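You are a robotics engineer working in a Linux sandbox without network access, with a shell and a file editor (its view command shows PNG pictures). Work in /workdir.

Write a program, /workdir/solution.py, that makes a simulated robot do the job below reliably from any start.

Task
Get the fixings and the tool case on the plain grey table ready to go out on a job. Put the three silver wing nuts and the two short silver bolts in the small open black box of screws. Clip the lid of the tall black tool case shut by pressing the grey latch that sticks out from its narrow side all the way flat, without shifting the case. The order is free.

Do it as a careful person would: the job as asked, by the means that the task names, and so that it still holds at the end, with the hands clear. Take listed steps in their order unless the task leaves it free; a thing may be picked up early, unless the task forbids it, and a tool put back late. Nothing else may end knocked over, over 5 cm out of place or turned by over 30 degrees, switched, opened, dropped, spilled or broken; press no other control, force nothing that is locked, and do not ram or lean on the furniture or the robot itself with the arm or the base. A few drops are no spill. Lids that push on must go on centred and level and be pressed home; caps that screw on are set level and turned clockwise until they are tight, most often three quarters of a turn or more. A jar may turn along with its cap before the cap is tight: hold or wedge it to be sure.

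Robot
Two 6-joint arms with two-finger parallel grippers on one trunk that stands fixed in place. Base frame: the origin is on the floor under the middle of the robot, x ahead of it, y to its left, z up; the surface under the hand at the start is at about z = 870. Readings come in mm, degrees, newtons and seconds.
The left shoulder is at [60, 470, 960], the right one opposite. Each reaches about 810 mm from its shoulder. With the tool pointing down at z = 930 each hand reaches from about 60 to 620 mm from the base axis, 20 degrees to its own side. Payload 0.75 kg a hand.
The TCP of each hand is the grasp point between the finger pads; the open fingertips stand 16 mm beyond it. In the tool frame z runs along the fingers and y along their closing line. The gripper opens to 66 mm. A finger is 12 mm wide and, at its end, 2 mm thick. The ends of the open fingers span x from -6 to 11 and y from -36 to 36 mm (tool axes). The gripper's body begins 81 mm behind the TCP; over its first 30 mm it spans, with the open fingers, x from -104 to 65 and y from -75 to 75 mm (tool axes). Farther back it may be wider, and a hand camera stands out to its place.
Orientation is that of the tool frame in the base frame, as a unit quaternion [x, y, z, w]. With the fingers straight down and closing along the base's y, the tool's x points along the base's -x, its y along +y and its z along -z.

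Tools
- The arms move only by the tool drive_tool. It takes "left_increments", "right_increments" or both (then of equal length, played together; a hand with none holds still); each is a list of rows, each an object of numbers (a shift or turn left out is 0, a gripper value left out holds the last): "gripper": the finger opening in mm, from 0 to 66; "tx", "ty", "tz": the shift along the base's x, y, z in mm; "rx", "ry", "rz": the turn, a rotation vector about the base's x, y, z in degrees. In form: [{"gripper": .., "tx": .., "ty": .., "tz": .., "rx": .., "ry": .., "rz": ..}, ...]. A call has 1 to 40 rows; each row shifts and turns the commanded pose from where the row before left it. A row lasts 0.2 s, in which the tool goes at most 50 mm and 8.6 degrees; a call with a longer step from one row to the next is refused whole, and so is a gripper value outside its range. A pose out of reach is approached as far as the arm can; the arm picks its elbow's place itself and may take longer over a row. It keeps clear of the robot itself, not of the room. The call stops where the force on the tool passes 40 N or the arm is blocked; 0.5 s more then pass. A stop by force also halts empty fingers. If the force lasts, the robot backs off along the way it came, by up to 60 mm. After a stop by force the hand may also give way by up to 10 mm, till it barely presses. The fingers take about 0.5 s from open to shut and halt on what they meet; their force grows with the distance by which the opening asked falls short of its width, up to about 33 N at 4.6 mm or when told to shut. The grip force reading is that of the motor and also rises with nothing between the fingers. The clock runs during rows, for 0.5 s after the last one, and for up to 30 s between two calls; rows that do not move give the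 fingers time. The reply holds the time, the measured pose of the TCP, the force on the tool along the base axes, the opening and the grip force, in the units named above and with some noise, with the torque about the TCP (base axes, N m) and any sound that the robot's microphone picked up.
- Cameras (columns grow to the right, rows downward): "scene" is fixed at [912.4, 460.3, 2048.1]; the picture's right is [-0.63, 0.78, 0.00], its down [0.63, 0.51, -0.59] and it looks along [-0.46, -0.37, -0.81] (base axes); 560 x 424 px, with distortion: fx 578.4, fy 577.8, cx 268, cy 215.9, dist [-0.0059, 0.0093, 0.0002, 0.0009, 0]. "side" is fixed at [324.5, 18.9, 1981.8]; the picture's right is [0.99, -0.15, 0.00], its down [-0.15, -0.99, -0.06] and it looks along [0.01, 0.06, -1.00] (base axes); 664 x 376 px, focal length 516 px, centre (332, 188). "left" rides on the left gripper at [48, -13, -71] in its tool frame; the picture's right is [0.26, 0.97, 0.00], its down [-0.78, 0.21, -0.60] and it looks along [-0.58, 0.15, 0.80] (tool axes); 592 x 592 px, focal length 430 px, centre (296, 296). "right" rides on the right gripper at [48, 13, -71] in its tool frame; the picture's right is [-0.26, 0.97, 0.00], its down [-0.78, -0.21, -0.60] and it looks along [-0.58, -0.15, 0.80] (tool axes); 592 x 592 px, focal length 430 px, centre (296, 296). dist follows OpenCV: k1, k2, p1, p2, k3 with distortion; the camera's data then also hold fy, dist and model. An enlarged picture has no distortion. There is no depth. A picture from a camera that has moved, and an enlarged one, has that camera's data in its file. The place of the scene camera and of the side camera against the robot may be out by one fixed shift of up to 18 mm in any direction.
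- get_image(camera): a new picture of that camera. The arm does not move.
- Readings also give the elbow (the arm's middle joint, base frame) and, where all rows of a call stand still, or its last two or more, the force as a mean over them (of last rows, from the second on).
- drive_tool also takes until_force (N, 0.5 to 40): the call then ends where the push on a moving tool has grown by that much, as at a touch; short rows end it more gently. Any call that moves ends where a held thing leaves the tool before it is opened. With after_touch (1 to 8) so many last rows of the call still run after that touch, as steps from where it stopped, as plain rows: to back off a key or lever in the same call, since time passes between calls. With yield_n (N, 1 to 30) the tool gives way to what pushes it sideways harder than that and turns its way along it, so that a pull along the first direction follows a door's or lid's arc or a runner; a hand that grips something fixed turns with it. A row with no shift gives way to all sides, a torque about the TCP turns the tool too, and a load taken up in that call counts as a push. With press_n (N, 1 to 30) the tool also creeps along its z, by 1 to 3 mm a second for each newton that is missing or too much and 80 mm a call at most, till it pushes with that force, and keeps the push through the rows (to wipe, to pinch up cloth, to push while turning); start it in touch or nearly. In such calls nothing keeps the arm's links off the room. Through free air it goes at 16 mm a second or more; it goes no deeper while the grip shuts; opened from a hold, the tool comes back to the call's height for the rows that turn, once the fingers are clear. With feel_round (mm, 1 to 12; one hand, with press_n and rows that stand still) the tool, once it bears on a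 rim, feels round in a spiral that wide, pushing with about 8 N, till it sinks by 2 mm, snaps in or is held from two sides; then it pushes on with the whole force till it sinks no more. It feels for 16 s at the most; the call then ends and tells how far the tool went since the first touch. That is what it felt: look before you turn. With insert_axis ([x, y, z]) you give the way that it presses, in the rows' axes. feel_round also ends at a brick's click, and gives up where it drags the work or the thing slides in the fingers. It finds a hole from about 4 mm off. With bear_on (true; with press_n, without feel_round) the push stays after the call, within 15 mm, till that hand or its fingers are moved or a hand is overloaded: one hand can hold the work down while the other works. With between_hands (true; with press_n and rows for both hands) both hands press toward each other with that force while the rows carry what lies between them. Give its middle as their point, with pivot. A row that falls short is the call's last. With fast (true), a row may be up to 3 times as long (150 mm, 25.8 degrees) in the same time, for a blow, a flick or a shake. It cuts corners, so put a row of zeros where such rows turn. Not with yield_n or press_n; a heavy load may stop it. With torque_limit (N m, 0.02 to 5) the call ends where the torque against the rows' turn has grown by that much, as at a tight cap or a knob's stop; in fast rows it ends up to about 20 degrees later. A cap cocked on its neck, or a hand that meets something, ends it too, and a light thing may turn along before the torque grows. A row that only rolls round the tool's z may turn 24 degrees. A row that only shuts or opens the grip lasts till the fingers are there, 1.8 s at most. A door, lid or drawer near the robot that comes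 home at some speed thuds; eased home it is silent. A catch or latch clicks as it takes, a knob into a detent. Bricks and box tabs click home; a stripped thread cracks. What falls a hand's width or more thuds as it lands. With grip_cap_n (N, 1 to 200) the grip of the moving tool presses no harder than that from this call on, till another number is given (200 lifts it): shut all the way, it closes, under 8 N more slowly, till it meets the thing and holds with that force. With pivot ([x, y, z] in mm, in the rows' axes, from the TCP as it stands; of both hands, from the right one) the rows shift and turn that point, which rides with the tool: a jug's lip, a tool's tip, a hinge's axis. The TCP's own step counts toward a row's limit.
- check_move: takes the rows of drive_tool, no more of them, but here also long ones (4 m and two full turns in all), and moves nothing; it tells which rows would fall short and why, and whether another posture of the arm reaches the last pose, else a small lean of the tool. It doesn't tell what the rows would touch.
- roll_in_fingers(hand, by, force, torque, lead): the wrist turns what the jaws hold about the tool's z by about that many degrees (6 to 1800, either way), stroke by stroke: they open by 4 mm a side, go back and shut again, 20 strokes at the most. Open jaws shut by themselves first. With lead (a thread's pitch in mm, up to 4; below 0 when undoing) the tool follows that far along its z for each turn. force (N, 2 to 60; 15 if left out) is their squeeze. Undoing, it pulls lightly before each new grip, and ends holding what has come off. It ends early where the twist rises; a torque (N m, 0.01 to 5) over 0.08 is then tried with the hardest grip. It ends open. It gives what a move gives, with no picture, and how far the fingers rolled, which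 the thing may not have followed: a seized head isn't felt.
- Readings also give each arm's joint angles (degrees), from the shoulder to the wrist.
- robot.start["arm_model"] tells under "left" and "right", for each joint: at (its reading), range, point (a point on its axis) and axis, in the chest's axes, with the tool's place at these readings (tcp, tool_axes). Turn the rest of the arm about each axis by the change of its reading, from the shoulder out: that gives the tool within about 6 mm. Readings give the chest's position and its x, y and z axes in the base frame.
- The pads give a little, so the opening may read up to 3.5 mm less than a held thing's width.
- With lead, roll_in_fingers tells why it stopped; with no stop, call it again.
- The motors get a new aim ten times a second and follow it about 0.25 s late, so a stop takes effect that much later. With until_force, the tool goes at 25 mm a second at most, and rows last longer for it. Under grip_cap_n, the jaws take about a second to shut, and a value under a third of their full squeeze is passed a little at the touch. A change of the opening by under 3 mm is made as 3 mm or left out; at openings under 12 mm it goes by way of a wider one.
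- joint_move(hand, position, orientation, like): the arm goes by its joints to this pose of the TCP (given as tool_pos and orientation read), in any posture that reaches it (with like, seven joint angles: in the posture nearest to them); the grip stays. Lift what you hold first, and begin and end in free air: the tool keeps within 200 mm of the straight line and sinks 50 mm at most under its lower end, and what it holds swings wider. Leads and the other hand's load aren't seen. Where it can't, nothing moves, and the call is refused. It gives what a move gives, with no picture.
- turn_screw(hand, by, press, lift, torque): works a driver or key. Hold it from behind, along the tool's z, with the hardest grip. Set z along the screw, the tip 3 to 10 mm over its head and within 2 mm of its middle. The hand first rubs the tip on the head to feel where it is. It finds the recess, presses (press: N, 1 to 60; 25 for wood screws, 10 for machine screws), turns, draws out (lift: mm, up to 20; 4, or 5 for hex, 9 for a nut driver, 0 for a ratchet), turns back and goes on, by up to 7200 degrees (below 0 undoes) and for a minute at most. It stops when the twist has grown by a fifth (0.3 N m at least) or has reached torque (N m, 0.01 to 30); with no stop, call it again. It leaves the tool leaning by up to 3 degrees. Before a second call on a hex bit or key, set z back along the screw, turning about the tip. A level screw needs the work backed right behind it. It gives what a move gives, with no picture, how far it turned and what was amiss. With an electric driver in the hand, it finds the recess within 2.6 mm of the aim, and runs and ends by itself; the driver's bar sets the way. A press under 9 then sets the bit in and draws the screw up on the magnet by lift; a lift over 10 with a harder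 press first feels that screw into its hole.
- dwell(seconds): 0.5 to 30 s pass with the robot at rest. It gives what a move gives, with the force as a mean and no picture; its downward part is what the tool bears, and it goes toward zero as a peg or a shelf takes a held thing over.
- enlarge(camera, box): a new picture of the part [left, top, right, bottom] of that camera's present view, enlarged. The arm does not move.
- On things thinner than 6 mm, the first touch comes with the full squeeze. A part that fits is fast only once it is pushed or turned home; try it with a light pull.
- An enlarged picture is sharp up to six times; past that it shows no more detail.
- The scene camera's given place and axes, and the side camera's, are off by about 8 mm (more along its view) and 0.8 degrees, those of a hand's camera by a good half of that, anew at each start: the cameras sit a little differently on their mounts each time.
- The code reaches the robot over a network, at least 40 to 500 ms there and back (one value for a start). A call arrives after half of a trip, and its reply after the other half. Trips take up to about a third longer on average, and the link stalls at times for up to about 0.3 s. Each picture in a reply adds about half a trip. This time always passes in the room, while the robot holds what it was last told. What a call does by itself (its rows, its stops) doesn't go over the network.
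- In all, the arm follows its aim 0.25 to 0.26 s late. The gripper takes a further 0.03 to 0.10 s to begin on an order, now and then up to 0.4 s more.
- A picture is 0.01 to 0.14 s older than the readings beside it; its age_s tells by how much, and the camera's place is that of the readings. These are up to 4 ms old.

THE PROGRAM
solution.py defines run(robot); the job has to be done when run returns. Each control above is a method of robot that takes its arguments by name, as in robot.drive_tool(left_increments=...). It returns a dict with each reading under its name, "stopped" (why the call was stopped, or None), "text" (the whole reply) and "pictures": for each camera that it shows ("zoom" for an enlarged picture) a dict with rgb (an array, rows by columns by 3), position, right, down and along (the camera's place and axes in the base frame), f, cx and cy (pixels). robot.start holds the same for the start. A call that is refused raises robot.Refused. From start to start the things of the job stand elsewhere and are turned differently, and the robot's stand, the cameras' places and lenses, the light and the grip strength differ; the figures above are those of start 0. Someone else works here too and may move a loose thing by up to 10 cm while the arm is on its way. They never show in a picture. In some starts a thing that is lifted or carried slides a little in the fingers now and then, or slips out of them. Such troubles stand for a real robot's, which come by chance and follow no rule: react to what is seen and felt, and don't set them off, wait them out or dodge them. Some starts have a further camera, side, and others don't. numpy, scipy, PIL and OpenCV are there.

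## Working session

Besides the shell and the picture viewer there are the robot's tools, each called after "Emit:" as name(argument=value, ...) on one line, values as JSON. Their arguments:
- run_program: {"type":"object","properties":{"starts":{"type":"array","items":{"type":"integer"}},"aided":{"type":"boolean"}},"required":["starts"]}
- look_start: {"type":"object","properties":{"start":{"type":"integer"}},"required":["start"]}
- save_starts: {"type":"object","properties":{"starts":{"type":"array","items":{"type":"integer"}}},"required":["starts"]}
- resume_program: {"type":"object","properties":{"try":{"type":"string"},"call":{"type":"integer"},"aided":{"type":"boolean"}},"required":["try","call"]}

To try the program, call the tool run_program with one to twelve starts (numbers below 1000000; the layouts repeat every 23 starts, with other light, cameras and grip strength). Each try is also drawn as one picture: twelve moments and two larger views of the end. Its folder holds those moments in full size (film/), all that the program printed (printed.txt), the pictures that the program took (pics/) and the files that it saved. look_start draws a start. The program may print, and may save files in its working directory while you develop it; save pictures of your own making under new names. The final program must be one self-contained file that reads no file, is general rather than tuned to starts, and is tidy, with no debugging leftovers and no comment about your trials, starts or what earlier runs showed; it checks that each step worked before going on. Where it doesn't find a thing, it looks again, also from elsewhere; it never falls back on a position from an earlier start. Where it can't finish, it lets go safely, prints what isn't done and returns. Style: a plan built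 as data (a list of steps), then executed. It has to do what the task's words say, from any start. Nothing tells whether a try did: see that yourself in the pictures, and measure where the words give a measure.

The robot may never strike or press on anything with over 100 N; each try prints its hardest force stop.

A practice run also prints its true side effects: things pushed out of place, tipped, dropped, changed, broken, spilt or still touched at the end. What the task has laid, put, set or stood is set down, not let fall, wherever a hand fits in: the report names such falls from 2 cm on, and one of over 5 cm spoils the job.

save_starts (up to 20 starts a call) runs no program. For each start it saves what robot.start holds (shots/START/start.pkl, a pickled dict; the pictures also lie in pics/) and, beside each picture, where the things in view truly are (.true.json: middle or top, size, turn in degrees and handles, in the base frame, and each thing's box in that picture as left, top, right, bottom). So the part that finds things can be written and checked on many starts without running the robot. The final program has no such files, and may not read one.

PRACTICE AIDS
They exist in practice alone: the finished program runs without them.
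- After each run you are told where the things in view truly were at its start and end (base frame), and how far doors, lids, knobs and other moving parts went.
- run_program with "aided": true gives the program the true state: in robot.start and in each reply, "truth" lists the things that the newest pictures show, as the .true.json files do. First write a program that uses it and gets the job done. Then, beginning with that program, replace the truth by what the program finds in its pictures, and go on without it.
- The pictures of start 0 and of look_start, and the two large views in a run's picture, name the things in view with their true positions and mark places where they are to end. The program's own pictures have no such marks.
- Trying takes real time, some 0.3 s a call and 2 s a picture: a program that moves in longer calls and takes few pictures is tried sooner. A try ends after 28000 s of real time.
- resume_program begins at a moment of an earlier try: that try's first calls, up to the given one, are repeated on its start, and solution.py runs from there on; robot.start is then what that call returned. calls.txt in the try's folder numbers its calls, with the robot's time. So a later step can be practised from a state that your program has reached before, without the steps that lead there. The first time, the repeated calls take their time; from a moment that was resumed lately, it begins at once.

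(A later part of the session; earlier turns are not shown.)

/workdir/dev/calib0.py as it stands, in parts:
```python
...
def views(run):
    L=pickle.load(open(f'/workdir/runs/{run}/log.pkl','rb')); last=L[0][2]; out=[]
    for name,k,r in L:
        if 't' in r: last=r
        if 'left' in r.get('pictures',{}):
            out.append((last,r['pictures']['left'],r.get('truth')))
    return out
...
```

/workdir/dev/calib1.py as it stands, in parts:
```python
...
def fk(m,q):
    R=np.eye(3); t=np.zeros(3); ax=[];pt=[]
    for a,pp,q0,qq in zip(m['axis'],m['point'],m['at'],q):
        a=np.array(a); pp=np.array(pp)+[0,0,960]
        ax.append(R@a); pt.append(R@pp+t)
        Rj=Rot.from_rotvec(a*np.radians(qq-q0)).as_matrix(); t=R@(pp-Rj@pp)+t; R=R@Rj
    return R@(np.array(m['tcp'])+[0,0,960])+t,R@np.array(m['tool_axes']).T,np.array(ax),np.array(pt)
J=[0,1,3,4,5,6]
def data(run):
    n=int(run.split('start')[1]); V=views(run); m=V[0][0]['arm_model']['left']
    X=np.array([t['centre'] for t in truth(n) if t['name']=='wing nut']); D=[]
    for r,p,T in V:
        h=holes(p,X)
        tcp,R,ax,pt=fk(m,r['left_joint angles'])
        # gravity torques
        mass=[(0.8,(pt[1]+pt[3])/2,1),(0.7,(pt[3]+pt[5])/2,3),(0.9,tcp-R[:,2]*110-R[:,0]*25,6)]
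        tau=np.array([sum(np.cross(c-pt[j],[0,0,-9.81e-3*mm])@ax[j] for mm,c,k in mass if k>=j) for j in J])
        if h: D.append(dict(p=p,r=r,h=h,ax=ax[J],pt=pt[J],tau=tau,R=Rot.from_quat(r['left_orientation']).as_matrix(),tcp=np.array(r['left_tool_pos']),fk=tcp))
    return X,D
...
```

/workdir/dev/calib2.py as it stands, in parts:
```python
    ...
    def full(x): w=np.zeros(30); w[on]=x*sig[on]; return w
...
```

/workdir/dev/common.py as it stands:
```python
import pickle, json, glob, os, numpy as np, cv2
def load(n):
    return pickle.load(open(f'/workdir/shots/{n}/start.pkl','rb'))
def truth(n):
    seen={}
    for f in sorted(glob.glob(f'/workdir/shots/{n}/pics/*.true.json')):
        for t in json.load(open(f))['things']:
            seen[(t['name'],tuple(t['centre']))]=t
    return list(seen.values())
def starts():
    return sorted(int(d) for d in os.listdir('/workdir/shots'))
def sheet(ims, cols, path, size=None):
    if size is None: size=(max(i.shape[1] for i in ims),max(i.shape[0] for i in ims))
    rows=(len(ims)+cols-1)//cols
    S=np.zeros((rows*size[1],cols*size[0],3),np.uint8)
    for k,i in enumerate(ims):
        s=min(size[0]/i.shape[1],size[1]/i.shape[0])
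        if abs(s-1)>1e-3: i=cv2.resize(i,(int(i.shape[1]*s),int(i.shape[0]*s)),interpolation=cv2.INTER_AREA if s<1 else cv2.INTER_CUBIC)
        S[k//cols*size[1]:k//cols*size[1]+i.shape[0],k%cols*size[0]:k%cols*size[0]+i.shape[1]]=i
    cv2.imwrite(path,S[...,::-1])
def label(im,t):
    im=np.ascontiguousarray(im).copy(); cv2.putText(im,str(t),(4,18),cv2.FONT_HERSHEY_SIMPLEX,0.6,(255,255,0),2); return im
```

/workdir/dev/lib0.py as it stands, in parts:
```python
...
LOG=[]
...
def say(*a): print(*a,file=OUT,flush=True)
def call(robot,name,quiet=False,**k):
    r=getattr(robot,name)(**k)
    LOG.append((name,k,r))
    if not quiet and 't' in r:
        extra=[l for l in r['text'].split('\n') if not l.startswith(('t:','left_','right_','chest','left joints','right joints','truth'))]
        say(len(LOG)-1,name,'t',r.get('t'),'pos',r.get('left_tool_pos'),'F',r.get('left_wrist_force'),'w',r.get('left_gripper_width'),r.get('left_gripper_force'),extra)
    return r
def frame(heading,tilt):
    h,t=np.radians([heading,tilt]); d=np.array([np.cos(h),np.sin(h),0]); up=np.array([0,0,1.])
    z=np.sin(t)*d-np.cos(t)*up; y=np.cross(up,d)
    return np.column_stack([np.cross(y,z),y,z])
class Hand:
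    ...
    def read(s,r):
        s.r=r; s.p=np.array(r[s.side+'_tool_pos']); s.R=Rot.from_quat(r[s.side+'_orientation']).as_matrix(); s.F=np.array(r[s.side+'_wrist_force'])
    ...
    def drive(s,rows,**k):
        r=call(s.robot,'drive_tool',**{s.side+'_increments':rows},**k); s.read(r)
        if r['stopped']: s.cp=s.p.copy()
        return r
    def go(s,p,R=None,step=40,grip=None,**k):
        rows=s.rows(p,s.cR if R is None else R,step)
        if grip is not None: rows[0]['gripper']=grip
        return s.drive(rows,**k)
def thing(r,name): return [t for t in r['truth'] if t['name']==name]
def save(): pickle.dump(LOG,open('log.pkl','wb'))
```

View /workdir/view/a.png

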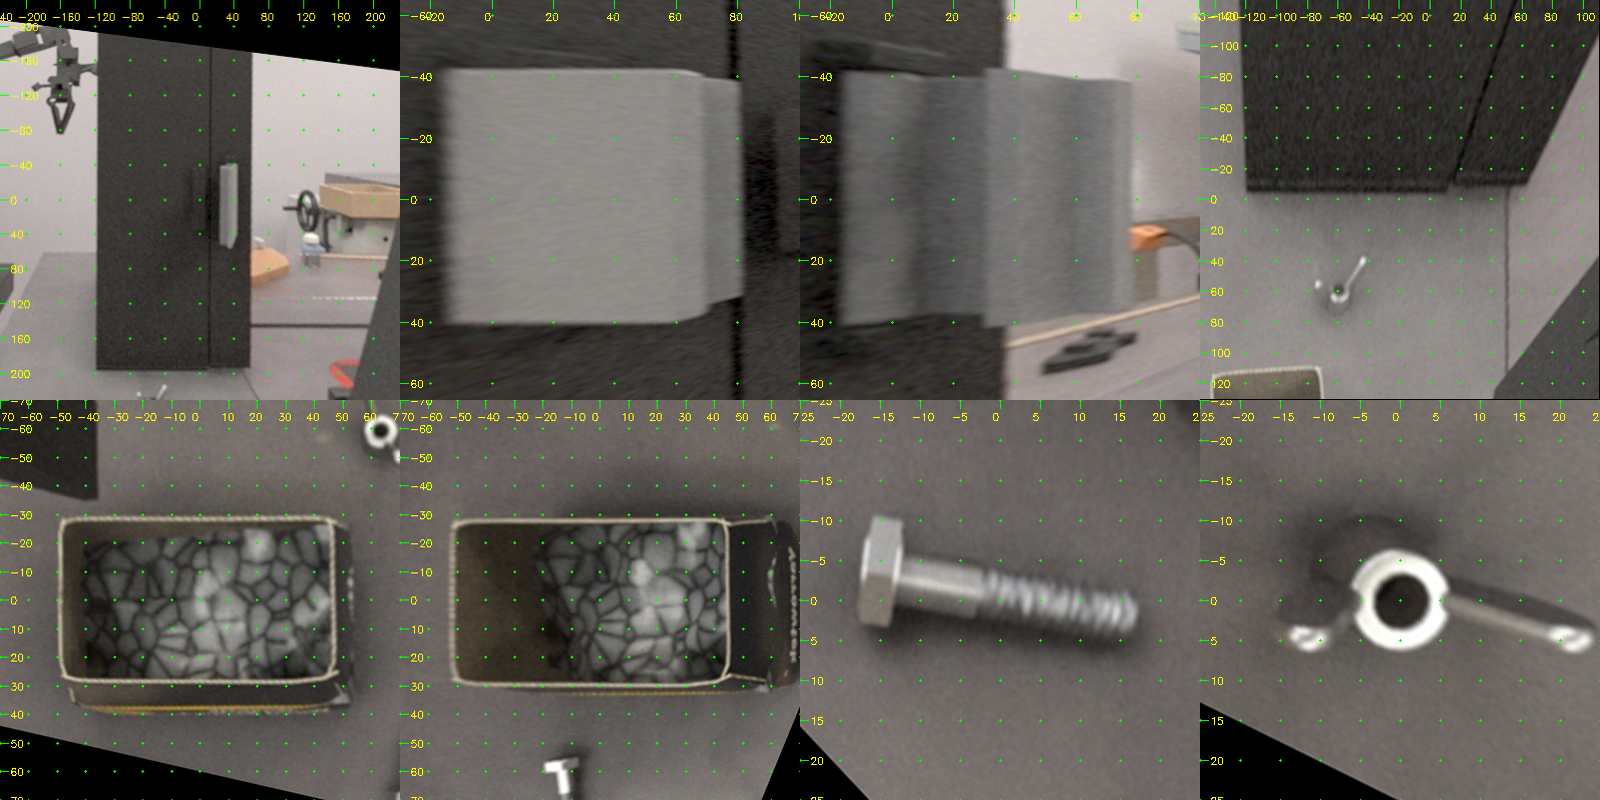

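```bash
cd /workdir
cat dev/lib0.py > solution.py; cat >> solution.py <<'E'
def run(robot):
    LOG.append(('start',{},robot.start))
    H=Hand(robot)
    pv=np.array(thing(robot.start,'tool case catch')[0]['pivot'])+[-6,0,0]
    R=frame(-68,70)
    def at(th,r=52,off=9):
        a=np.radians(180-th); e=np.array([np.cos(a),np.sin(a),0]); n=np.array([e[1],-e[0],0])
        return pv+r*e+off*n-16*R[:,2]
    def state():
        r=call(robot,'get_image',camera='scene'); c=thing(r,'tool case catch'); say('      angle',c[0]['now'] if c else None,c[0]['pivot'] if c else None,'cmd',H.cp.round(1))
    H.go(at(100)+[0,90,0],R,grip=0); H.go(at(100)); state()
    for th in (80,65,50,35,20,10,5,0):
        H.go(at(th),step=4); state()
    for i in range(8):
        H.go(H.cp+[0,-2,0],step=1); state()
        if H.F[1]>38: break
    H.go(H.cp+[0,60,0]); state()
    call(robot,'get_image',camera='left')
    H.go(H.cp+[-20,70,0],grip=66); call(robot,'get_image',camera='left')
    box=thing(robot.start,'box of wood screws')[0]
    b=np.array(box['centre']); b[2]=960
    H.go(b+[0,0,60],frame(0,0),grip=12); H.go(b)
    H.go(b-[0,0,80],step=4,until_force=5); H.drive([{},{}])
    call(robot,'get_image',camera='left')
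    H.go(b+[0,0,60])
    save()
E
```

```text
(no output)
```

Emit:
run_program(starts=[0], aided=true)

```text
start 0: the program ran to its end; ended at 47 s after 46 calls; force stops 0; side effects: none; picture: runs/006_start0/film.png
truly, at the start (base frame, mm): wing nut middle [480.0, 241.0, 880.0], turned 153.0 degrees; box of wood screws middle [397.0, 180.0, 896.0], turned -94.0 degrees; wing nut middle [423.0, 327.0, 880.0], turned -45.0 degrees; wing nut middle [439.0, 40.0, 880.0], turned 153.0 degrees; short hex bolt middle [347.0, 262.0, 874.0], turned -90.0 degrees; short hex bolt middle [313.0, 142.0, 874.0], turned -90.0 degrees; tool case catch middle [525.0, 5.0, 1070.0], turned to 70.0 degrees (shut 0.0, open 80.0); black tool case middle [445.0, -186.0, 1090.0], turned 90.0 degrees; tool case lid middle [549.0, -191.0, 1072.0], turned to 0.0 degrees (shut 0.0, open 170.0); left magnet knob middle [623.0, -375.0, 921.0], turned to 0.0 degrees (shut 0.0, open 180.0); magnetic board comb middle [628.0, -457.0, 882.0], slid to 0.0 (shut 0.0, open 9.0)
truly, at the end (base frame, mm): wing nut middle [480.0, 241.0, 880.0], turned 153.0 degrees; box of wood screws middle [397.0, 180.0, 896.0], turned -94.0 degrees; wing nut middle [423.0, 327.0, 880.0], turned -45.0 degrees; wing nut middle [439.0, 40.0, 880.0], turned 153.0 degrees; short hex bolt middle [347.0, 262.0, 874.0], turned -90.0 degrees; short hex bolt middle [313.0, 142.0, 874.0], turned -90.0 degrees; tool case catch middle [495.0, -30.0, 1070.0], turned to -0.0 degrees (shut 0.0, open 80.0); middle outfeed drawer middle [364.0, 224.0, 726.0], slid to 0.0 (shut 0.0, open 220.0); black tool case middle [442.0, -196.0, 1090.0], turned 91.0 degrees; tool case lid middle [546.0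, -199.0, 1072.0], turned to 0.0 degrees (shut 0.0, open 170.0); left magnet knob middle [623.0, -375.0, 921.0], turned to 0.0 degrees (shut 0.0, open 180.0); magnetic board comb middle [628.0, -457.0, 882.0], slid to 0.0 (shut 0.0, open 9.0); push block middle [662.0, 513.0, 931.0], turned -127.0 degrees
truly, parts that move: tool case catch turns from 0 (shut) to 80 (open) degrees: 70 at the start, -0 to 70 on the way, -0 at the end; tool case lid turns from 0 (shut) to 170 (open) degrees: 0 at the start, 0 to 0 on the way, 0 at the end; left magnet knob turns from 0 (shut) to 180 (open) degrees: 0 at the start, 0 to 0 on the way, 0 at the end; magnetic board comb slides from 0 (shut) to 9 (open) mm: 0 at the start, 0 to 0 on the way, 0 at the end; middle outfeed drawer slides from 0 (shut) to 220 (open) mm: 0 at the start, 0 to 0 on the way, 0 at the end
```

```bash
cd /workdir; cat $(ls -d runs/* | tail -1)/dbg.txt | cut -c1-200
```

```text
1 drive_tool t 3.1 pos [534.2, 131.3, 1070.9] F [-15.0, 4.9, -1.5] w 0.0 26.0 []
2 drive_tool t 4.4 pos [535.5, 43.0, 1070.0] F [-15.8, 10.7, -2.0] w 0.0 25.3 []
      angle 70.0 [532.0, -24.0, 1070.0] cmd [ 538.3   39.6 1075.5]
4 drive_tool t 6.5 pos [525.2, 43.0, 1048.5] F [21.1, -9.7, -2.1] w 0.0 25.6 []
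      angle 69.6 [532.0, -24.0, 1070.0] cmd [ 520.2   42.7 1075.5]
6 drive_tool t 8.4 pos [514.5, 43.7, 1048.4] F [20.8, -9.9, -1.5] w 0.0 26.1 []
      angle 65.7 [527.0, -23.0, 1070.0] cmd [ 506.5   40.9 1075.5]
8 drive_tool t 10.3 pos [501.5, 38.9, 1048.6] F [21.5, -10.9, -1.7] w 0.0 25.8 []
      angle 55.1 [526.0, -23.0, 1070.0] cmd [ 493.8   35.6 1075.5]
10 drive_tool t 12.2 pos [492.7, 32.4, 1049.0] F [21.1, -9.6, -1.8] w 0.0 25.9 []
      angle 45.9 [525.0, -23.0, 1070.0] cmd [ 482.9   27.1 1075.5]
12 drive_tool t 14.0 pos [484.3, 21.6, 1049.7] F [16.5, -5.2, -3.8] w 0.0 25.9 []
      angle 28.7 [525.0, -23.0, 1070.0] cmd [ 474.6   16.2 1075.5]
14 drive_tool t 15.7 pos [478.9, 15.0, 1049.6] F [2.5, 4.2, -6.7] w 0.0 25.9 []
      angle 18.7 [525.0, -23.0, 1070.0] cmd [ 470.7    7.8 1075.5]
16 drive_tool t 17.2 pos [474.9, 10.1, 1051.2] F [-3.3, 8.0, -6.7] w 0.0 25.4 []
      angle 12.0 [524.0, -23.0, 1070.0] cmd [ 469.4    3.4 1075.5]
18 drive_tool t 18.6 pos [472.0, 3.9, 1056.5] F [-6.9, 10.3, -4.6] w 0.0 26.3 []
      angle 4.4 [523.0, -23.0, 1070.0] cmd [ 468.4   -1.1 1075.5]
20 drive_tool t 20.1 pos [471.4, 2.4, 1058.6] F [-8.5, 12.2, -4.2] w 0.0 25.3 []
      angle 2.6 [523.0, -23.0, 1070.0] cmd [ 468.4   -3.1 1075.5]
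22 drive_tool t 21.6 pos [471.0, 1.0, 1060.8] F [-8.8, 12.8, -3.6] w 0.0 26.0 []
      angle 0.3 [523.0, -23.0, 1070.0] cmd [ 468.4   -5.1 1075.5]
24 drive_tool t 23.1 pos [471.2, -0.2, 1063.0] F [-13.0, 15.9, -3.8] w 0.0 25.4 []
      angle -0.0 [524.0, -24.0, 1070.0] cmd [ 468.4   -7.1 1075.5]
26 drive_tool t 24.6 pos [471.5, -1.3, 1064.2] F [-11.7, 16.8, -2.7] w 0.0 25.6 []
      angle -0.0 [524.0, -25.0, 1070.0] cmd [ 468.4   -9.1 1075.5]
28 drive_tool t 26.1 pos [471.9, -2.9, 1066.4] F [-13.7, 17.3, -2.4] w 0.0 25.2 []
      angle -0.0 [525.0, -27.0, 1070.0] cmd [ 468.4  -11.1 1075.5]
30 drive_tool t 27.6 pos [471.8, -4.9, 1067.0] F [-12.2, 17.9, -2.2] w 0.0 25.7 []
      angle -0.0 [525.0, -29.0, 1070.0] cmd [ 468.4  -13.1 1075.5]
32 drive_tool t 29.1 pos [471.8, -6.7, 1067.1] F [-12.6, 16.1, -1.8] w 0.0 25.6 []
      angle -0.0 [525.0, -31.0, 1070.0] cmd [ 468.4  -15.1 1075.5]
34 drive_tool t 30.5 pos [472.0, -8.6, 1067.7] F [-13.5, 17.2, -1.4] w 0.0 25.6 []
      angle -0.0 [525.0, -33.0, 1070.0] cmd [ 468.4  -17.1 1075.5]
36 drive_tool t 32.0 pos [470.0, 40.6, 1053.2] F [14.4, -12.5, -1.5] w 0.0 25.7 []
      angle -0.0 [525.0, -33.0, 1070.0] cmd [ 468.4   42.9 1075.5]
39 drive_tool t 33.8 pos [450.9, 110.8, 1059.7] F [13.6, -9.1, -1.9] w 66.0 0.0 []
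41 drive_tool t 37.4 pos [393.8, 181.7, 1019.5] F [-14.3, 11.3, -6.9] w 12.0 0.1 []
42 drive_tool t 38.5 pos [395.2, 180.1, 964.1] F [1.0, -2.4, 6.8] w 12.0 0.1 []
43 drive_tool t 43.5 pos [393.3, 181.9, 890.2] F [-6.7, 6.2, -3.2] w 12.0 0.0 ["stopped in row 20 (left hand): the force on the tool changed by as much as was asked; the commanded pose now lies on the
44 drive_tool t 44.6 pos [393.2, 182.3, 890.3] F [-4.9, 2.9, -1.4] w 12.0 0.1 []
46 drive_tool t 46.5 pos [400.7, 178.4, 1005.3] F [0.6, -1.3, -7.6] w 12.0 0.0 []
```

```bash
cd /workdir
cd dev; cat > dead.py <<'E'
from calib1 import *
np.set_printoptions(precision=2,suppress=True,linewidth=170)
def ik(m,p,R,q):
    q=np.array(q,float)
    for _ in range(20):
        t,Rr,ax,pt=fk(m,q); e=np.r_[p-t,200*Rot.from_matrix(R@Rr.T).as_rotvec()]
        Jm=np.vstack([np.cross(ax,t-pt).T,200*ax.T])[:,J]; q[J]+=np.degrees(np.linalg.solve(Jm.T@Jm+1*np.eye(6),Jm.T@e))
    return q
def series(run):
    L=pickle.load(open(f'/workdir/runs/{run}/log.pkl','rb')); s=L[0][2]; m=s['arm_model']['left']
    cp=np.array(s['left_tool_pos']); cR=Rot.from_quat(s['left_orientation']).as_matrix(); qp=np.array(s['left_joint angles']); out=[]
    for name,k,r in L[1:]:
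        if name!='drive_tool': continue
        if r['stopped']: break
        rows=k['left_increments']; q=np.array(r['left_joint angles'])
        for w in rows:
            pp,pR=cp,cR
            cp=cp+[w.get(a,0) for a in('tx','ty','tz')]; cR=Rot.from_rotvec([w.get(a,0) for a in('rx','ry','rz')],degrees=True).as_matrix()@cR
        qc=ik(m,cp,cR,q); out.append(((qc-ik(m,pp,pR,q))[J],(qc-q)[J],q[J]))
    return out
if __name__=='__main__':
    for a,b,q in series('006_start0')[:12]: print(a,b,q)
    import matplotlib
E
python3 dead.py 2>&1 | grep -v -e Traceback -e File -e import; python3 -c "
from dead import *
for run in ['004_start0','004_start1','004_start8']:
    S=series(run)[4:]; a=np.array([s[0] for s in S]); b=np.array([s[1] for s in S]); print(run)
    for j in range(6):
        p=b[a[:,j]>0.3,j]; n=b[a[:,j]<-0.3,j]; print('  j',j,'pos %.2f sd %.2f  neg %.2f sd %.2f'%(np.median(p),p.std(),np.median(n),n.std()))
"
```

```text
[ -1.09   6.17  -4.08  10.39   3.35 -14.41] [ 0.09  0.36 -0.87  0.51 -0.53 -0.17] [ 22.1  18.2  88.1  76.8  44.2 -92. ]
[ 3.12  3.07 -4.96 -3.   -2.34  4.55] [ 0.44  0.18 -1.07 -0.91 -1.11  1.01] [ 31.7  26.4  75.6  71.9  36.7 -82. ]
[ 0.18 -0.66  1.06  0.52 -0.28 -0.59] [ 0.5  -2.6   0.1  -0.35 -0.94  0.49] [ 32.5  25.8  79.9  74.   35.1 -84.5]
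[ 0.29 -0.49  0.77  0.38 -0.34 -0.36] [ 0.84 -2.61  0.16 -0.34 -0.91  0.4 ] [ 33.3  23.8  83.   75.5  33.7 -85.9]
[ 0.37 -0.34  0.53  0.25 -0.4  -0.18] [ 0.91 -2.51 -0.17 -0.63 -0.79  0.85] [ 34.7  22.3  85.5  76.8  32.  -87.1]
[ 0.43 -0.17  0.26  0.1  -0.42  0.02] [ 1.22 -2.41 -0.18 -0.51 -0.78  0.88] [ 36.1  21.5  86.6  77.1  30.3 -87.1]
[ 0.44  0.02 -0.03 -0.09 -0.41  0.23] [ 1.2  -2.37 -0.24 -0.7  -0.84  0.96] [ 37.9  21.5  86.6  77.   28.7 -86.3]
[ 0.38  0.15 -0.23 -0.23 -0.34  0.37] [ 1.24 -1.83 -0.92 -0.86 -0.85  1.15] [ 39.   21.4  86.6  76.5  27.7 -85.4]
[ 0.27  0.17 -0.26 -0.24 -0.23  0.35] [ 1.08 -1.49 -1.15 -0.64 -0.81  1.04] [ 39.7  21.4  86.3  75.8  27.2 -84.6]
[ 0.26  0.21 -0.33 -0.3  -0.21  0.4 ] [ 0.8  -1.07 -0.99 -0.72 -0.83  1.14] [ 40.5  21.4  85.5  75.3  26.8 -83.9]
[ 0.1   0.13 -0.2  -0.17 -0.07  0.21] [ 0.89 -0.82 -1.18 -0.95 -0.97  1.46] [ 40.6  21.4  85.3  75.2  26.8 -83.8]
[ 0.09  0.13 -0.2  -0.17 -0.07  0.21] [ 0.88 -0.57 -1.17 -0.99 -0.91  1.48] [ 40.8  21.4  84.9  74.9  26.6 -83.4]
ModuleNotFoundError: No module named 'matplotlib'
004_start0
  j 0 pos 0.24 sd 0.38  neg 0.28 sd 0.36
  j 1 pos 0.72 sd 0.50  neg -1.06 sd 0.06
  j 2 pos -0.08 sd 0.35  neg -0.97 sd 0.38
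  j 3 pos -0.25 sd 0.55  neg -0.56 sd 0.55
  j 4 pos 0.10 sd 0.54  neg -0.44 sd 0.56
  j 5 pos 0.33 sd 0.34  neg 0.01 sd 0.16
004_start1
  j 0 pos 0.23 sd 0.29  neg 0.09 sd 0.30
  j 1 pos 0.56 sd 0.49  neg -0.84 sd 0.28
  j 2 pos 0.34 sd 0.65  neg -0.82 sd 0.59
  j 3 pos -0.30 sd 0.58  neg -0.46 sd 0.54
  j 4 pos 0.07 sd 0.68  neg -0.65 sd 0.79
  j 5 pos 0.45 sd 0.19  neg -0.14 sd 0.42
004_start8
  j 0 pos 0.08 sd 0.40  neg 0.42 sd 0.40
  j 1 pos 0.68 sd 0.53  neg -0.87 sd 0.37
  j 2 pos 0.15 sd 0.44  neg -1.03 sd 0.65
  j 3 pos -0.42 sd 0.63  neg -0.31 sd 0.76
  j 4 pos 0.12 sd 0.81  neg -0.63 sd 0.49
  j 5 pos 0.52 sd 0.42  neg 0.10 sd 0.32
```

```bash
cd /workdir/dev; cat > dead2.py <<'E'
from dead import *
def series2(run):
    L=pickle.load(open(f'/workdir/runs/{run}/log.pkl','rb')); s=L[0][2]; m=s['arm_model']['left']
    cp=np.array(s['left_tool_pos']); cR=Rot.from_quat(s['left_orientation']).as_matrix(); out=[]; qp=np.array(s['left_joint angles'])
    for name,k,r in L[1:]:
        if name!='drive_tool': continue
        if r['stopped']: break
        rows=k['left_increments']; q=np.array(r['left_joint angles'])
        for w in rows:
            cp=cp+[w.get(a,0) for a in('tx','ty','tz')]; cR=Rot.from_rotvec([w.get(a,0) for a in('rx','ry','rz')],degrees=True).as_matrix()@cR
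        qc=ik(m,cp,cR,q); t,Rr,ax,pt=fk(m,q)
        tau=(np.cross(ax,t-pt)/1000@np.array(r['left_wrist_force'])+ax@np.array(r['left_torque']))[J]
        out.append(((q-qp)[J],(qc-q)[J],-tau,cp-r['left_tool_pos'])); qp=q
    return out
if __name__=='__main__':
  for a,b,t,e in series2('006_start0')[:8]: print(np.round(a,1),b,t,e.round())
  print()
  for a,b,t,e in series2('004_start0')[4:22]: print(np.round(a,0),b,t,e.round())
E
python3 dead2.py
```

```text
[ -14.3   26.1   12.3   76.8  -68.3 -128.3] [ 0.09  0.36 -0.87  0.51 -0.53 -0.17] [-2.48  0.99 -2.97  0.86 -2.06  0.08] [ 4. -2.  5.]
[  9.6   8.2 -12.5  -4.9  -7.5  10. ] [ 0.44  0.18 -1.07 -0.91 -1.11  1.01] [-2.02  0.72 -3.52  0.59 -2.76 -0.09] [ 3. -3.  5.]
[ 0.8 -0.6  4.3  2.1 -1.6 -2.5] [ 0.5  -2.6   0.1  -0.35 -0.94  0.49] [ 4.02 -3.44  2.56 -0.23  2.83  0.13] [-5. -0. 27.]
[ 0.8 -2.   3.1  1.5 -1.4 -1.4] [ 0.84 -2.61  0.16 -0.34 -0.91  0.4 ] [ 3.99 -3.09  2.89 -0.37  2.79  0.06] [-8. -3. 27.]
[ 1.4 -1.5  2.5  1.3 -1.7 -1.2] [ 0.91 -2.51 -0.17 -0.63 -0.79  0.85] [ 4.06 -3.28  3.1  -0.42  2.81  0.05] [-8. -3. 27.]
[ 1.4 -0.8  1.1  0.3 -1.7  0. ] [ 1.22 -2.41 -0.18 -0.51 -0.78  0.88] [ 4.68 -3.22  2.92 -0.3   2.84  0.1 ] [-10.  -5.  26.]
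[ 1.8  0.   0.  -0.1 -1.6  0.8] [ 1.2  -2.37 -0.24 -0.7  -0.84  0.96] [ 4.86 -3.87  0.93 -0.07  2.29 -0.07] [-10.  -5.  26.]
[ 1.1 -0.1  0.  -0.5 -1.   0.9] [ 1.24 -1.83 -0.92 -0.86 -0.85  1.15] [ 2.6  -4.12 -3.19  0.63  0.34 -0.06] [-8. -7. 26.]

[ -47.    4.   14.   30.  -15. -130.] [ 0.55  0.29 -0.34 -0.25 -1.01  0.03] [-1.59 -0.36 -4.29  0.74 -2.28 -0.01] [ 5. -2. -0.]
[ 39.   1.   6. -20. -22.  59.] [ 1.14  0.72 -0.88 -1.42 -0.87  1.51] [ 0.09 -0.98 -4.99  0.42 -3.33 -0.03] [ 4. -6.  0.]
[  8.  21. -31. -10.  22. 118.] [-0.13  0.62 -1.01  0.75  0.3   0.04] [-0.12 -2.04 -5.78  0.01 -3.52  0.02] [ 1. -3.  0.]
[  -6.  -11.   34.    8.  -35. -107.] [ 0.08 -1.06 -0.55 -0.64 -0.27  0.15] [-0.4  -0.3   4.85 -0.32  3.11  0.03] [ 3. -1. 11.]
[  9.   2. -36.  -7.  45.  59.] [ 0.43  0.77 -1.    0.13  0.57  0.6 ] [ 0.39 -1.21 -4.7   0.19 -2.92 -0.01] [ 0. -4. -0.]
[-12.  -5.  20.  14. -20. -94.] [ 0.28 -1.5   0.27 -0.86 -1.01 -0.02] [ 0.29  0.24  4.72 -0.37  3.05 -0.04] [-0.  1.  8.]
[ 27. -10.   5. -22.  -1.  92.] [ 0.45 -0.74 -0.55 -0.56  0.05  0.81] [ 0.31 -2.38 -2.6  -0.14 -0.18  0.02] [-1. -0.  8.]
[-30.  13. -20.   9.  19. -73.] [ 0.36  0.6  -0.56 -0.93 -0.3   0.  ] [-0.15 -1.32 -4.76 -0.13 -2.73  0.01] [ 4. -1. -1.]
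[ 12.   5.   2.  -1.  -7. 113.] [-0.12  0.86 -0.82  0.44  0.18  0.12] [ 0.2   1.66  1.04  0.   -0.43  0.05] [ 3. -2. -2.]
[  -8.  -16.   45.    9.  -40. -106.] [ 0.19 -1.04 -0.08 -0.41 -0.75  0.21] [-0.32 -0.25  4.52 -0.36  2.72  0.05] [ 3. -1.  7.]
[ 11.   7. -23.  -8.  26.  39.] [ 0.44  1.36 -1.57 -0.6   0.66  0.77] [ 0.05 -0.84 -4.66 -0.06 -2.58 -0.01] [ 4. -4. -1.]
[ 16. -11.   6. -14.  -0.  59.] [ 0.04 -1.01 -0.08 -0.14  0.22  0.27] [-0.44  0.23  4.66  0.26  3.43  0.01] [-1.  2.  6.]
[-1. 14. -3. -2. -9. 13.] [-0.23  1.23 -1.06  0.13 -0.49  0.46] [ 0.45 -1.12 -5.08 -0.58 -3.35  0.01] [ 5. -5. -3.]
[-16.  -2. -21.  15.  26. -72.] [ 0.32  0.74 -0.97 -0.2   0.48 -0.08] [-0.01 -1.17 -4.63  0.09 -2.51 -0.04] [ 2. -3.  0.]
[ 18.  -2.  20. -14. -24.  63.] [-0.07  0.81 -0.5   0.09 -0.24  0.33] [ 0.08  1.45  2.64  0.32  0.77 -0.04] [ 2. -3. -2.]
[ -16.   11.  -14.   15.    8. -104.] [ 0.32  1.08 -1.4  -0.73  0.26  0.05] [-0.23 -1.05 -5.1   0.04 -3.   -0.01] [ 5. -3. -1.]
[ -6.  -2. -12.  -1.  16.  58.] [-0.11 -1.44 -0.75 -0.08  0.23  0.4 ] [-0.55 -2.99 -1.66 -0.36  0.76  0.04] [-2.  2. 13.]
[ 16.  -7.  20. -14. -20.  43.] [ 0.11 -1.16 -0.06 -0.2  -0.39  0.53] [-0.95  0.35  5.23  0.13  3.3   0.02] [-0. -0.  9.]
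```

```bash
cd /workdir; cat dev/lib0.py > solution.py; python3 - >> solution.py <<'E'
import re
s=open('/workdir/dev/calib1.py').read(); print(s[s.index('def fk'):s.index('def data')])
s=open('/workdir/dev/dead.py').read(); print(s[s.index('def ik'):s.index('def series')])
E
cat >> solution.py <<'E'
def run(robot):
    LOG.append(('start',{},robot.start))
    H=Hand(robot); m=robot.start['arm_model']['left']; rng=np.random.default_rng(0)
    for p,h,t in [((300,330,1000),0,0),((350,200,960),-60,0),((480,220,990),-30,10),((480,120,1000),-50,35),((500,130,1080),-68,70),((330,130,980),20,15),((560,300,980),-80,20)]:
        R=frame(h,t); H.go(p,R); q0=ik(m,np.array(p,float),R,H.r['left_joint angles']); q=q0.copy()
        for i in range(9):
            s=np.where(abs(q-q0)[J]>3,-np.sign(q-q0)[J],rng.choice([-1,1],6)); q[J]+=s*np.array([2.5,3.5,3.5,4,4,4])
            pp,RR,_,_=fk(m,q); H.go(pp,RR,step=15 if i%2 else 40)
    save()
E
```

```text
(no output)
```

Emit:
run_program(starts=[11,4])

```text
start 11: the program ran to its end; ended at 84 s after 70 calls; force stops 0; side effects: none; picture: runs/007_start11/film.png
truly, at the start (base frame, mm): wing nut middle [380.0, 209.0, 880.0], turned 33.0 degrees; box of wood screws middle [444.0, 73.0, 896.0], turned 4.0 degrees; wing nut middle [433.0, 255.0, 880.0], turned -159.0 degrees; wing nut middle [365.0, -7.0, 880.0], turned 97.0 degrees; short hex bolt middle [347.0, 162.0, 874.0], turned -90.0 degrees; short hex bolt middle [313.0, 42.0, 874.0], turned -90.0 degrees; tool case catch middle [525.0, -95.0, 1070.0], turned to 70.0 degrees (shut 0.0, open 80.0); black tool case middle [445.0, -286.0, 1090.0], turned 90.0 degrees; tool case lid middle [549.0, -291.0, 1072.0], turned to 0.0 degrees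 (shut 0.0, open 170.0); left magnet knob middle [623.0, -475.0, 921.0], turned to 0.0 degrees (shut 0.0, open 180.0); magnetic board comb middle [628.0, -557.0, 882.0], slid to 0.0 (shut 0.0, open 9.0)
truly, at the end (base frame, mm): wing nut middle [380.0, 209.0, 880.0], turned 33.0 degrees; box of wood screws middle [444.0, 73.0, 896.0], turned 4.0 degrees; wing nut middle [433.0, 255.0, 880.0], turned -159.0 degrees; wing nut middle [365.0, -7.0, 880.0], turned 97.0 degrees; short hex bolt middle [347.0, 162.0, 874.0], turned -90.0 degrees; short hex bolt middle [313.0, 42.0, 874.0], turned -90.0 degrees; tool case catch middle [525.0, -95.0, 1070.0], turned to 70.0 degrees (shut 0.0, open 80.0); push block middle [662.0, 413.0, 931.0], turned -127.0 degrees; black tool case middle [445.0, -286.0, 1090.0], turned 90.0 degrees; middle outfeed drawer middle [364.0, 124.0, 726.0], slid to 0.0 (shut 0.0, open 220.0); small magnetic board comb middle [866.0, 427.0, 921.0], slid to -0.0 (shut 0.0, open 8.0); tool case lid middle [549.0, -291.0, 1072.0], turned to 0.0 degrees (shut 0.0, open 170.0); small magnetic feather board middle [873.0, 484.0, 920.0], turned -84.0 degrees; left magnet knob middle [623.0, -475.0, 921.0], turned to 0.0 degrees (shut 0.0, open 180.0); magnetic board comb middle [628.0, -557.0, 882.0], slid to 0.0 (shut 0.0, open 9.0)
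truly, parts that move: tool case catch turns from 0 (shut) to 80 (open) degrees: 70 at the start, 70 to 70 on the way, 70 at the end; tool case lid turns from 0 (shut) to 170 (open) degrees: 0 at the start, 0 to 0 on the way, 0 at the end; left magnet knob turns from 0 (shut) to 180 (open) degrees: 0 at the start, 0 to 0 on the way, 0 at the end; magnetic board comb slides from 0 (shut) to 9 (open) mm: 0 at the start, 0 to 0 on the way, 0 at the end; middle outfeed drawer slides from 0 (shut) to 220 (open) mm: 0 at the start, 0 to 0 on the way, 0 at the end; small magnetic board comb slides from 0 (shut) to 8 (open) mm: -0 at the start, -0 to -0 on the way, -0 at the end

start 4: the program ran to its end; ended at 93 s after 70 calls; force stops 0; side effects: none; picture: runs/007_start4/film.png
truly, at the start (base frame, mm): wing nut middle [366.0, 254.0, 880.0], turned 135.0 degrees; box of wood screws middle [482.0, 55.0, 896.0], turned 121.0 degrees; wing nut middle [571.0, 279.0, 880.0], turned 20.0 degrees; wing nut middle [426.0, -41.0, 880.0], turned -177.0 degrees; short hex bolt middle [397.0, 162.0, 874.0], turned -90.0 degrees; short hex bolt middle [363.0, 42.0, 874.0], turned -90.0 degrees; tool case catch middle [575.0, -95.0, 1070.0], turned to 70.0 degrees (shut 0.0, open 80.0); black tool case middle [495.0, -286.0, 1090.0], turned 90.0 degrees; tool case lid middle [599.0, -291.0, 1072.0], turned to 0.0 degrees (shut 0.0, open 170.0); left magnet knob middle [673.0, -475.0, 921.0], turned to 0.0 degrees (shut 0.0, open 180.0)
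truly, at the end (base frame, mm): wing nut middle [366.0, 254.0, 880.0], turned 135.0 degrees; box of wood screws middle [482.0, 55.0, 896.0], turned 121.0 degrees; wing nut middle [571.0, 279.0, 880.0], turned 20.0 degrees; wing nut middle [426.0, -41.0, 880.0], turned -177.0 degrees; short hex bolt middle [397.0, 162.0, 874.0], turned -90.0 degrees; short hex bolt middle [363.0, 42.0, 874.0], turned -90.0 degrees; tool case catch middle [575.0, -95.0, 1070.0], turned to 70.0 degrees (shut 0.0, open 80.0); push block middle [712.0, 413.0, 931.0], turned -127.0 degrees; black tool case middle [495.0, -286.0, 1090.0], turned 90.0 degrees; middle outfeed drawer middle [414.0, 124.0, 726.0], slid to 0.0 (shut 0.0, open 220.0); tool case lid middle [599.0, -291.0, 1072.0], turned to 0.0 degrees (shut 0.0, open 170.0); small magnetic board comb middle [916.0, 427.0, 921.0], slid to -0.0 (shut 0.0, open 8.0); left magnet knob middle [673.0, -475.0, 921.0], turned to 0.0 degrees (shut 0.0, open 180.0)
truly, parts that move: tool case catch turns from 0 (shut) to 80 (open) degrees: 70 at the start, 70 to 70 on the way, 70 at the end; tool case lid turns from 0 (shut) to 170 (open) degrees: 0 at the start, 0 to 0 on the way, 0 at the end; left magnet knob turns from 0 (shut) to 180 (open) degrees: 0 at the start, 0 to 0 on the way, 0 at the end; middle outfeed drawer slides from 0 (shut) to 220 (open) mm: 0 at the start, 0 to 0 on the way, 0 at the end; left outfeed drawer slides from 0 (shut) to 220 (open) mm: 0 at the start, 0 to 0 on the way, 0 at the end; small magnetic board comb slides from 0 (shut) to 8 (open) mm: -0 at the start, -0 to -0 on the way, -0 at the end
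```

```bash
cd /workdir/dev; cat > dead3.py <<'E'
from dead import *
import sys
def series3(run):
    L=pickle.load(open(f'/workdir/runs/{run}/log.pkl','rb')); s=L[0][2]; m=s['arm_model']['left']
    cp=np.array(s['left_tool_pos']); cR=Rot.from_quat(s['left_orientation']).as_matrix(); out=[]; qp=np.array(s['left_joint angles'])
    for name,k,r in L[1:]:
        if name!='drive_tool': continue
        if r['stopped']: print(r['stopped']); break
        rows=k['left_increments']; q=np.array(r['left_joint angles'])
        for w in rows:
            cp=cp+[w.get(a,0) for a in('tx','ty','tz')]; cR=Rot.from_rotvec([w.get(a,0) for a in('rx','ry','rz')],degrees=True).as_matrix()@cR
        qc=ik(m,cp,cR,q); tcp,R,ax,pt=fk(m,q)
        mass=[(0.8,(pt[1]+pt[3])/2,1),(0.7,(pt[3]+pt[5])/2,3),(0.9,tcp-R[:,2]*110-R[:,0]*25,6)]
        tau=np.array([sum(np.cross(c-pt[j],[0,0,-9.81e-3*mm])@ax[j] for mm,c,k in mass if k>=j) for j in J])
        out.append(((q-qp)[J],(qc-q)[J],tau)); qp=q
    return [np.array(a) for a in zip(*out)]
if __name__=='__main__':
  im=np.full((520,1500,3),255,np.uint8)
  for ri,run in enumerate(sys.argv[1:]):
    d,e,tau=series3(run); keep=np.arange(len(d))%10!=0; print(run)
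    for j in range(6):
        ok=keep&(abs(d[:,j])>0.3); s=np.sign(d[ok,j]); t=tau[ok,j]
        A=np.c_[np.ones(ok.sum()),t,s,s*abs(t)]; x=np.linalg.lstsq(A,e[ok,j],rcond=1e-3)[0]; print('  j',j,ok.sum(),x,'res %.2f'%(A@x-e[ok,j]).std(),'tau',t.min().round(1),t.max().round(1))
        for a,b,c in zip(t,e[ok,j],s): cv2.circle(im,(int(j*250+125+(a-t.mean())/max(np.ptp(t),.1)*220),int(ri*260+110-b*50)),2,(255,0,0) if c>0 else (0,0,255),-1)
        cv2.line(im,(j*250,ri*260+110),(j*250+240,ri*260+110),(0,0,0))
  cv2.imwrite('../view/a.png',im)
E
python3 dead3.py 007_start11 007_start4
```

```text
007_start11
  j 0 63 [0.42 0.   0.19 0.  ] res 0.31 tau 0.0 0.0
  j 1 63 [ 2.14 -0.37  0.76  0.06] res 0.35 tau 3.4 8.1
  j 2 63 [-0.5  -0.06 -0.1   0.15] res 0.52 tau 3.4 4.3
  j 3 63 [-0.6   0.4   0.38 -0.33] res 0.65 tau -0.6 0.4
  j 4 63 [-0.76  1.05  0.31  0.05] res 0.69 tau -0.1 0.7
  j 5 63 [  0.63   0.95   0.36 -11.36] res 0.60 tau -0.0 0.0
007_start4
  j 0 63 [0.32 0.   0.14 0.  ] res 0.34 tau 0.0 0.0
  j 1 63 [ 2.17 -0.38  0.45  0.1 ] res 0.36 tau 3.3 8.1
  j 2 63 [-0.33 -0.09  1.26 -0.22] res 0.54 tau 3.4 4.3
  j 3 63 [-0.42  0.37  0.41 -0.45] res 0.61 tau -0.6 0.4
  j 4 63 [-0.69  1.04  0.32  0.05] res 0.60 tau -0.1 0.7
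  j 5 63 [ 0.41  4.47  0.25 -5.23] res 0.61 tau -0.0 0.0
```

View /workdir/view/a.png

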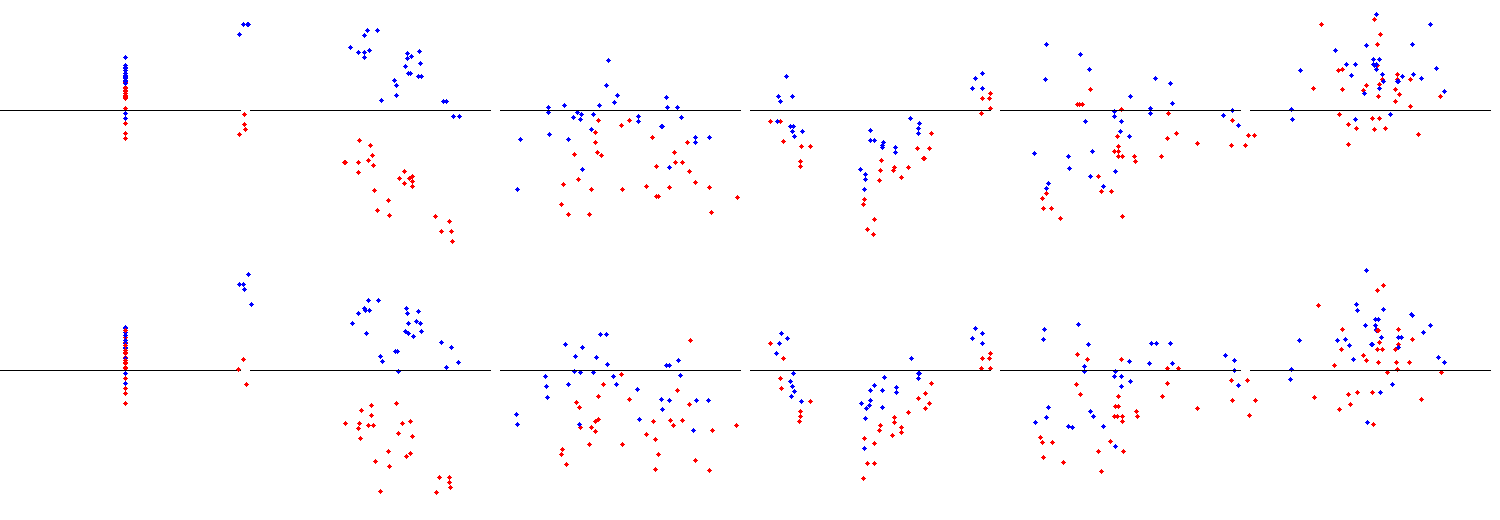

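```bash
cd /workdir/dev; python3 -c "
from dead3 import *
d,e,tau=series3('007_start11')
L=pickle.load(open('/workdir/runs/007_start11/log.pkl','rb'))
np.set_printoptions(precision=1,sign=' ')
for i in list(range(0,10))+list(range(40,50)): print(len(L[i+1][1]['left_increments']),d[i],e[i],L[i+1][2]['left_wrist_force'],L[i+1][2]['left_torque'])
"
```

```text
7 [-29.5 -25.6  64.6   0.3 -38.9 -29.7] [ 0.2 -0.2  0.6 -0.4 -1.2  0.4] [11.0, -7.2, 3.4] [0.17, 0.22, -0.01]
2 [ 1.7  1.6  4.2 -3.4 -4.4 -4.4] [ 1.   1.7 -0.1 -1.  -0.8  0.8] [1.7, 1.1, 6.0] [0.1, 0.29, 0.08]
3 [-2.1 -1.7 -2.7  3.5  3.4  3.5] [ 0.6 -0.1 -0.9 -0.5 -0.2  1.3] [0.4, -1.6, -8.4] [-0.09, -0.32, -0.06]
2 [ 2.3  1.7  2.6  3.7  4.   4.6] [ 0.8  1.7  0.  -0.2 -0.2  0.7] [1.5, -0.1, 4.2] [-0.14, -0.31, -0.01]
3 [ 2.7 -1.5 -2.8 -3.4 -3.5 -3.8] [ 0.6 -0.3 -0.7 -0.8 -0.7  0.5] [2.1, -0.2, -6.5] [0.16, 0.32, 0.01]
2 [-2.1  1.5  2.9 -4.3  3.5  3.7] [ 0.2  1.7 -0.1 -0.5 -0.2  0.8] [-0.7, -0.2, 3.2] [-0.3, -0.28, 0.02]
4 [ 2.2 -1.4 -3.1  3.9 -3.3 -3.6] [ 0.5 -0.4 -0.5 -0.4 -0.9  0.4] [1.2, -0.2, -7.0] [0.28, 0.22, 0.0]
2 [-2.5 -3.4 -3.4 -3.4 -4.  -4.5] [ 0.5 -0.5 -0.6 -1.  -0.9  0.9] [-0.1, -1.4, -5.7] [0.13, 0.38, 0.02]
4 [-2.2  1.5  2.8  3.3  3.6  4. ] [ 0.2  1.5  0.1 -0.3 -0.5  0.9] [0.7, -1.9, 4.4] [-0.11, -0.34, -0.02]
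2 [-2.7  3.3  3.8 -3.5 -3.7  3.7] [ 0.4  1.7 -0.2 -0.8 -0.8  1.2] [1.1, -0.8, 6.7] [0.06, 0.37, 0.07]
6 [-10.5  -5.6   5.9  70.4   3.  -77.6] [ 0.3 -1.4 -0.9  0.6 -1.2 -0.4] [1.3, -1.8, -5.2] [0.16, -0.09, 0.22]
1 [ 2.  -3.3  2.8  4.3 -3.4  3. ] [ 0.8 -1.6 -0.2  0.3 -1.8  0.6] [15.5, -5.9, 0.1] [0.04, 0.01, -0.31]
3 [ 2.5  1.7 -2.8 -3.5  3.7 -3.2] [ 0.8  0.2 -0.9 -0.2 -1.5 -0.2] [-12.5, 6.8, -3.0] [-0.01, -0.06, 0.38]
2 [-2.   3.1 -2.8  4.   3.4  3. ] [ 0.3  0.6 -1.6 -0.2 -0.9  0.8] [-14.1, 5.6, -2.0] [0.16, -0.15, 0.31]
3 [-2.6 -1.1  1.9 -4.4 -3.2 -2.8] [ 0.4 -1.8  0.   0.2 -1.7 -0.4] [15.9, -7.3, -1.0] [-0.19, 0.13, -0.27]
2 [ 2.2 -3.3 -2.8 -3.6  3.5  3.3] [ 0.7 -2.  -0.7 -0.2 -1.2  0.3] [1.4, -1.0, -8.1] [-0.04, -0.08, 0.31]
5 [-2.4  1.3  2.8  3.5 -3.2 -3.5] [ 0.6  0.2  0.   0.3 -2.  -0.2] [2.2, -0.5, 6.4] [0.05, 0.08, -0.39]
2 [-2.5  3.4 -2.4 -3.1 -3.8 -4.6] [ 0.6  0.3 -1.1 -0.6 -2.2  0.4] [-14.6, 5.3, -1.2] [-0.18, 0.18, -0.29]
4 [ 2.2 -1.1  2.2  3.2  3.4  4. ] [ 0.9 -2.1  0.2  0.2 -1.6  0.4] [15.9, -6.5, -0.8] [0.14, -0.12, 0.16]
1 [ 2.6  0.9 -2.2  3.5 -3.6 -3.2] [ 0.8  0.5 -1.1  0.7 -2.  -0.4] [-12.8, 7.1, -1.8] [0.04, 0.02, -0.33]
```

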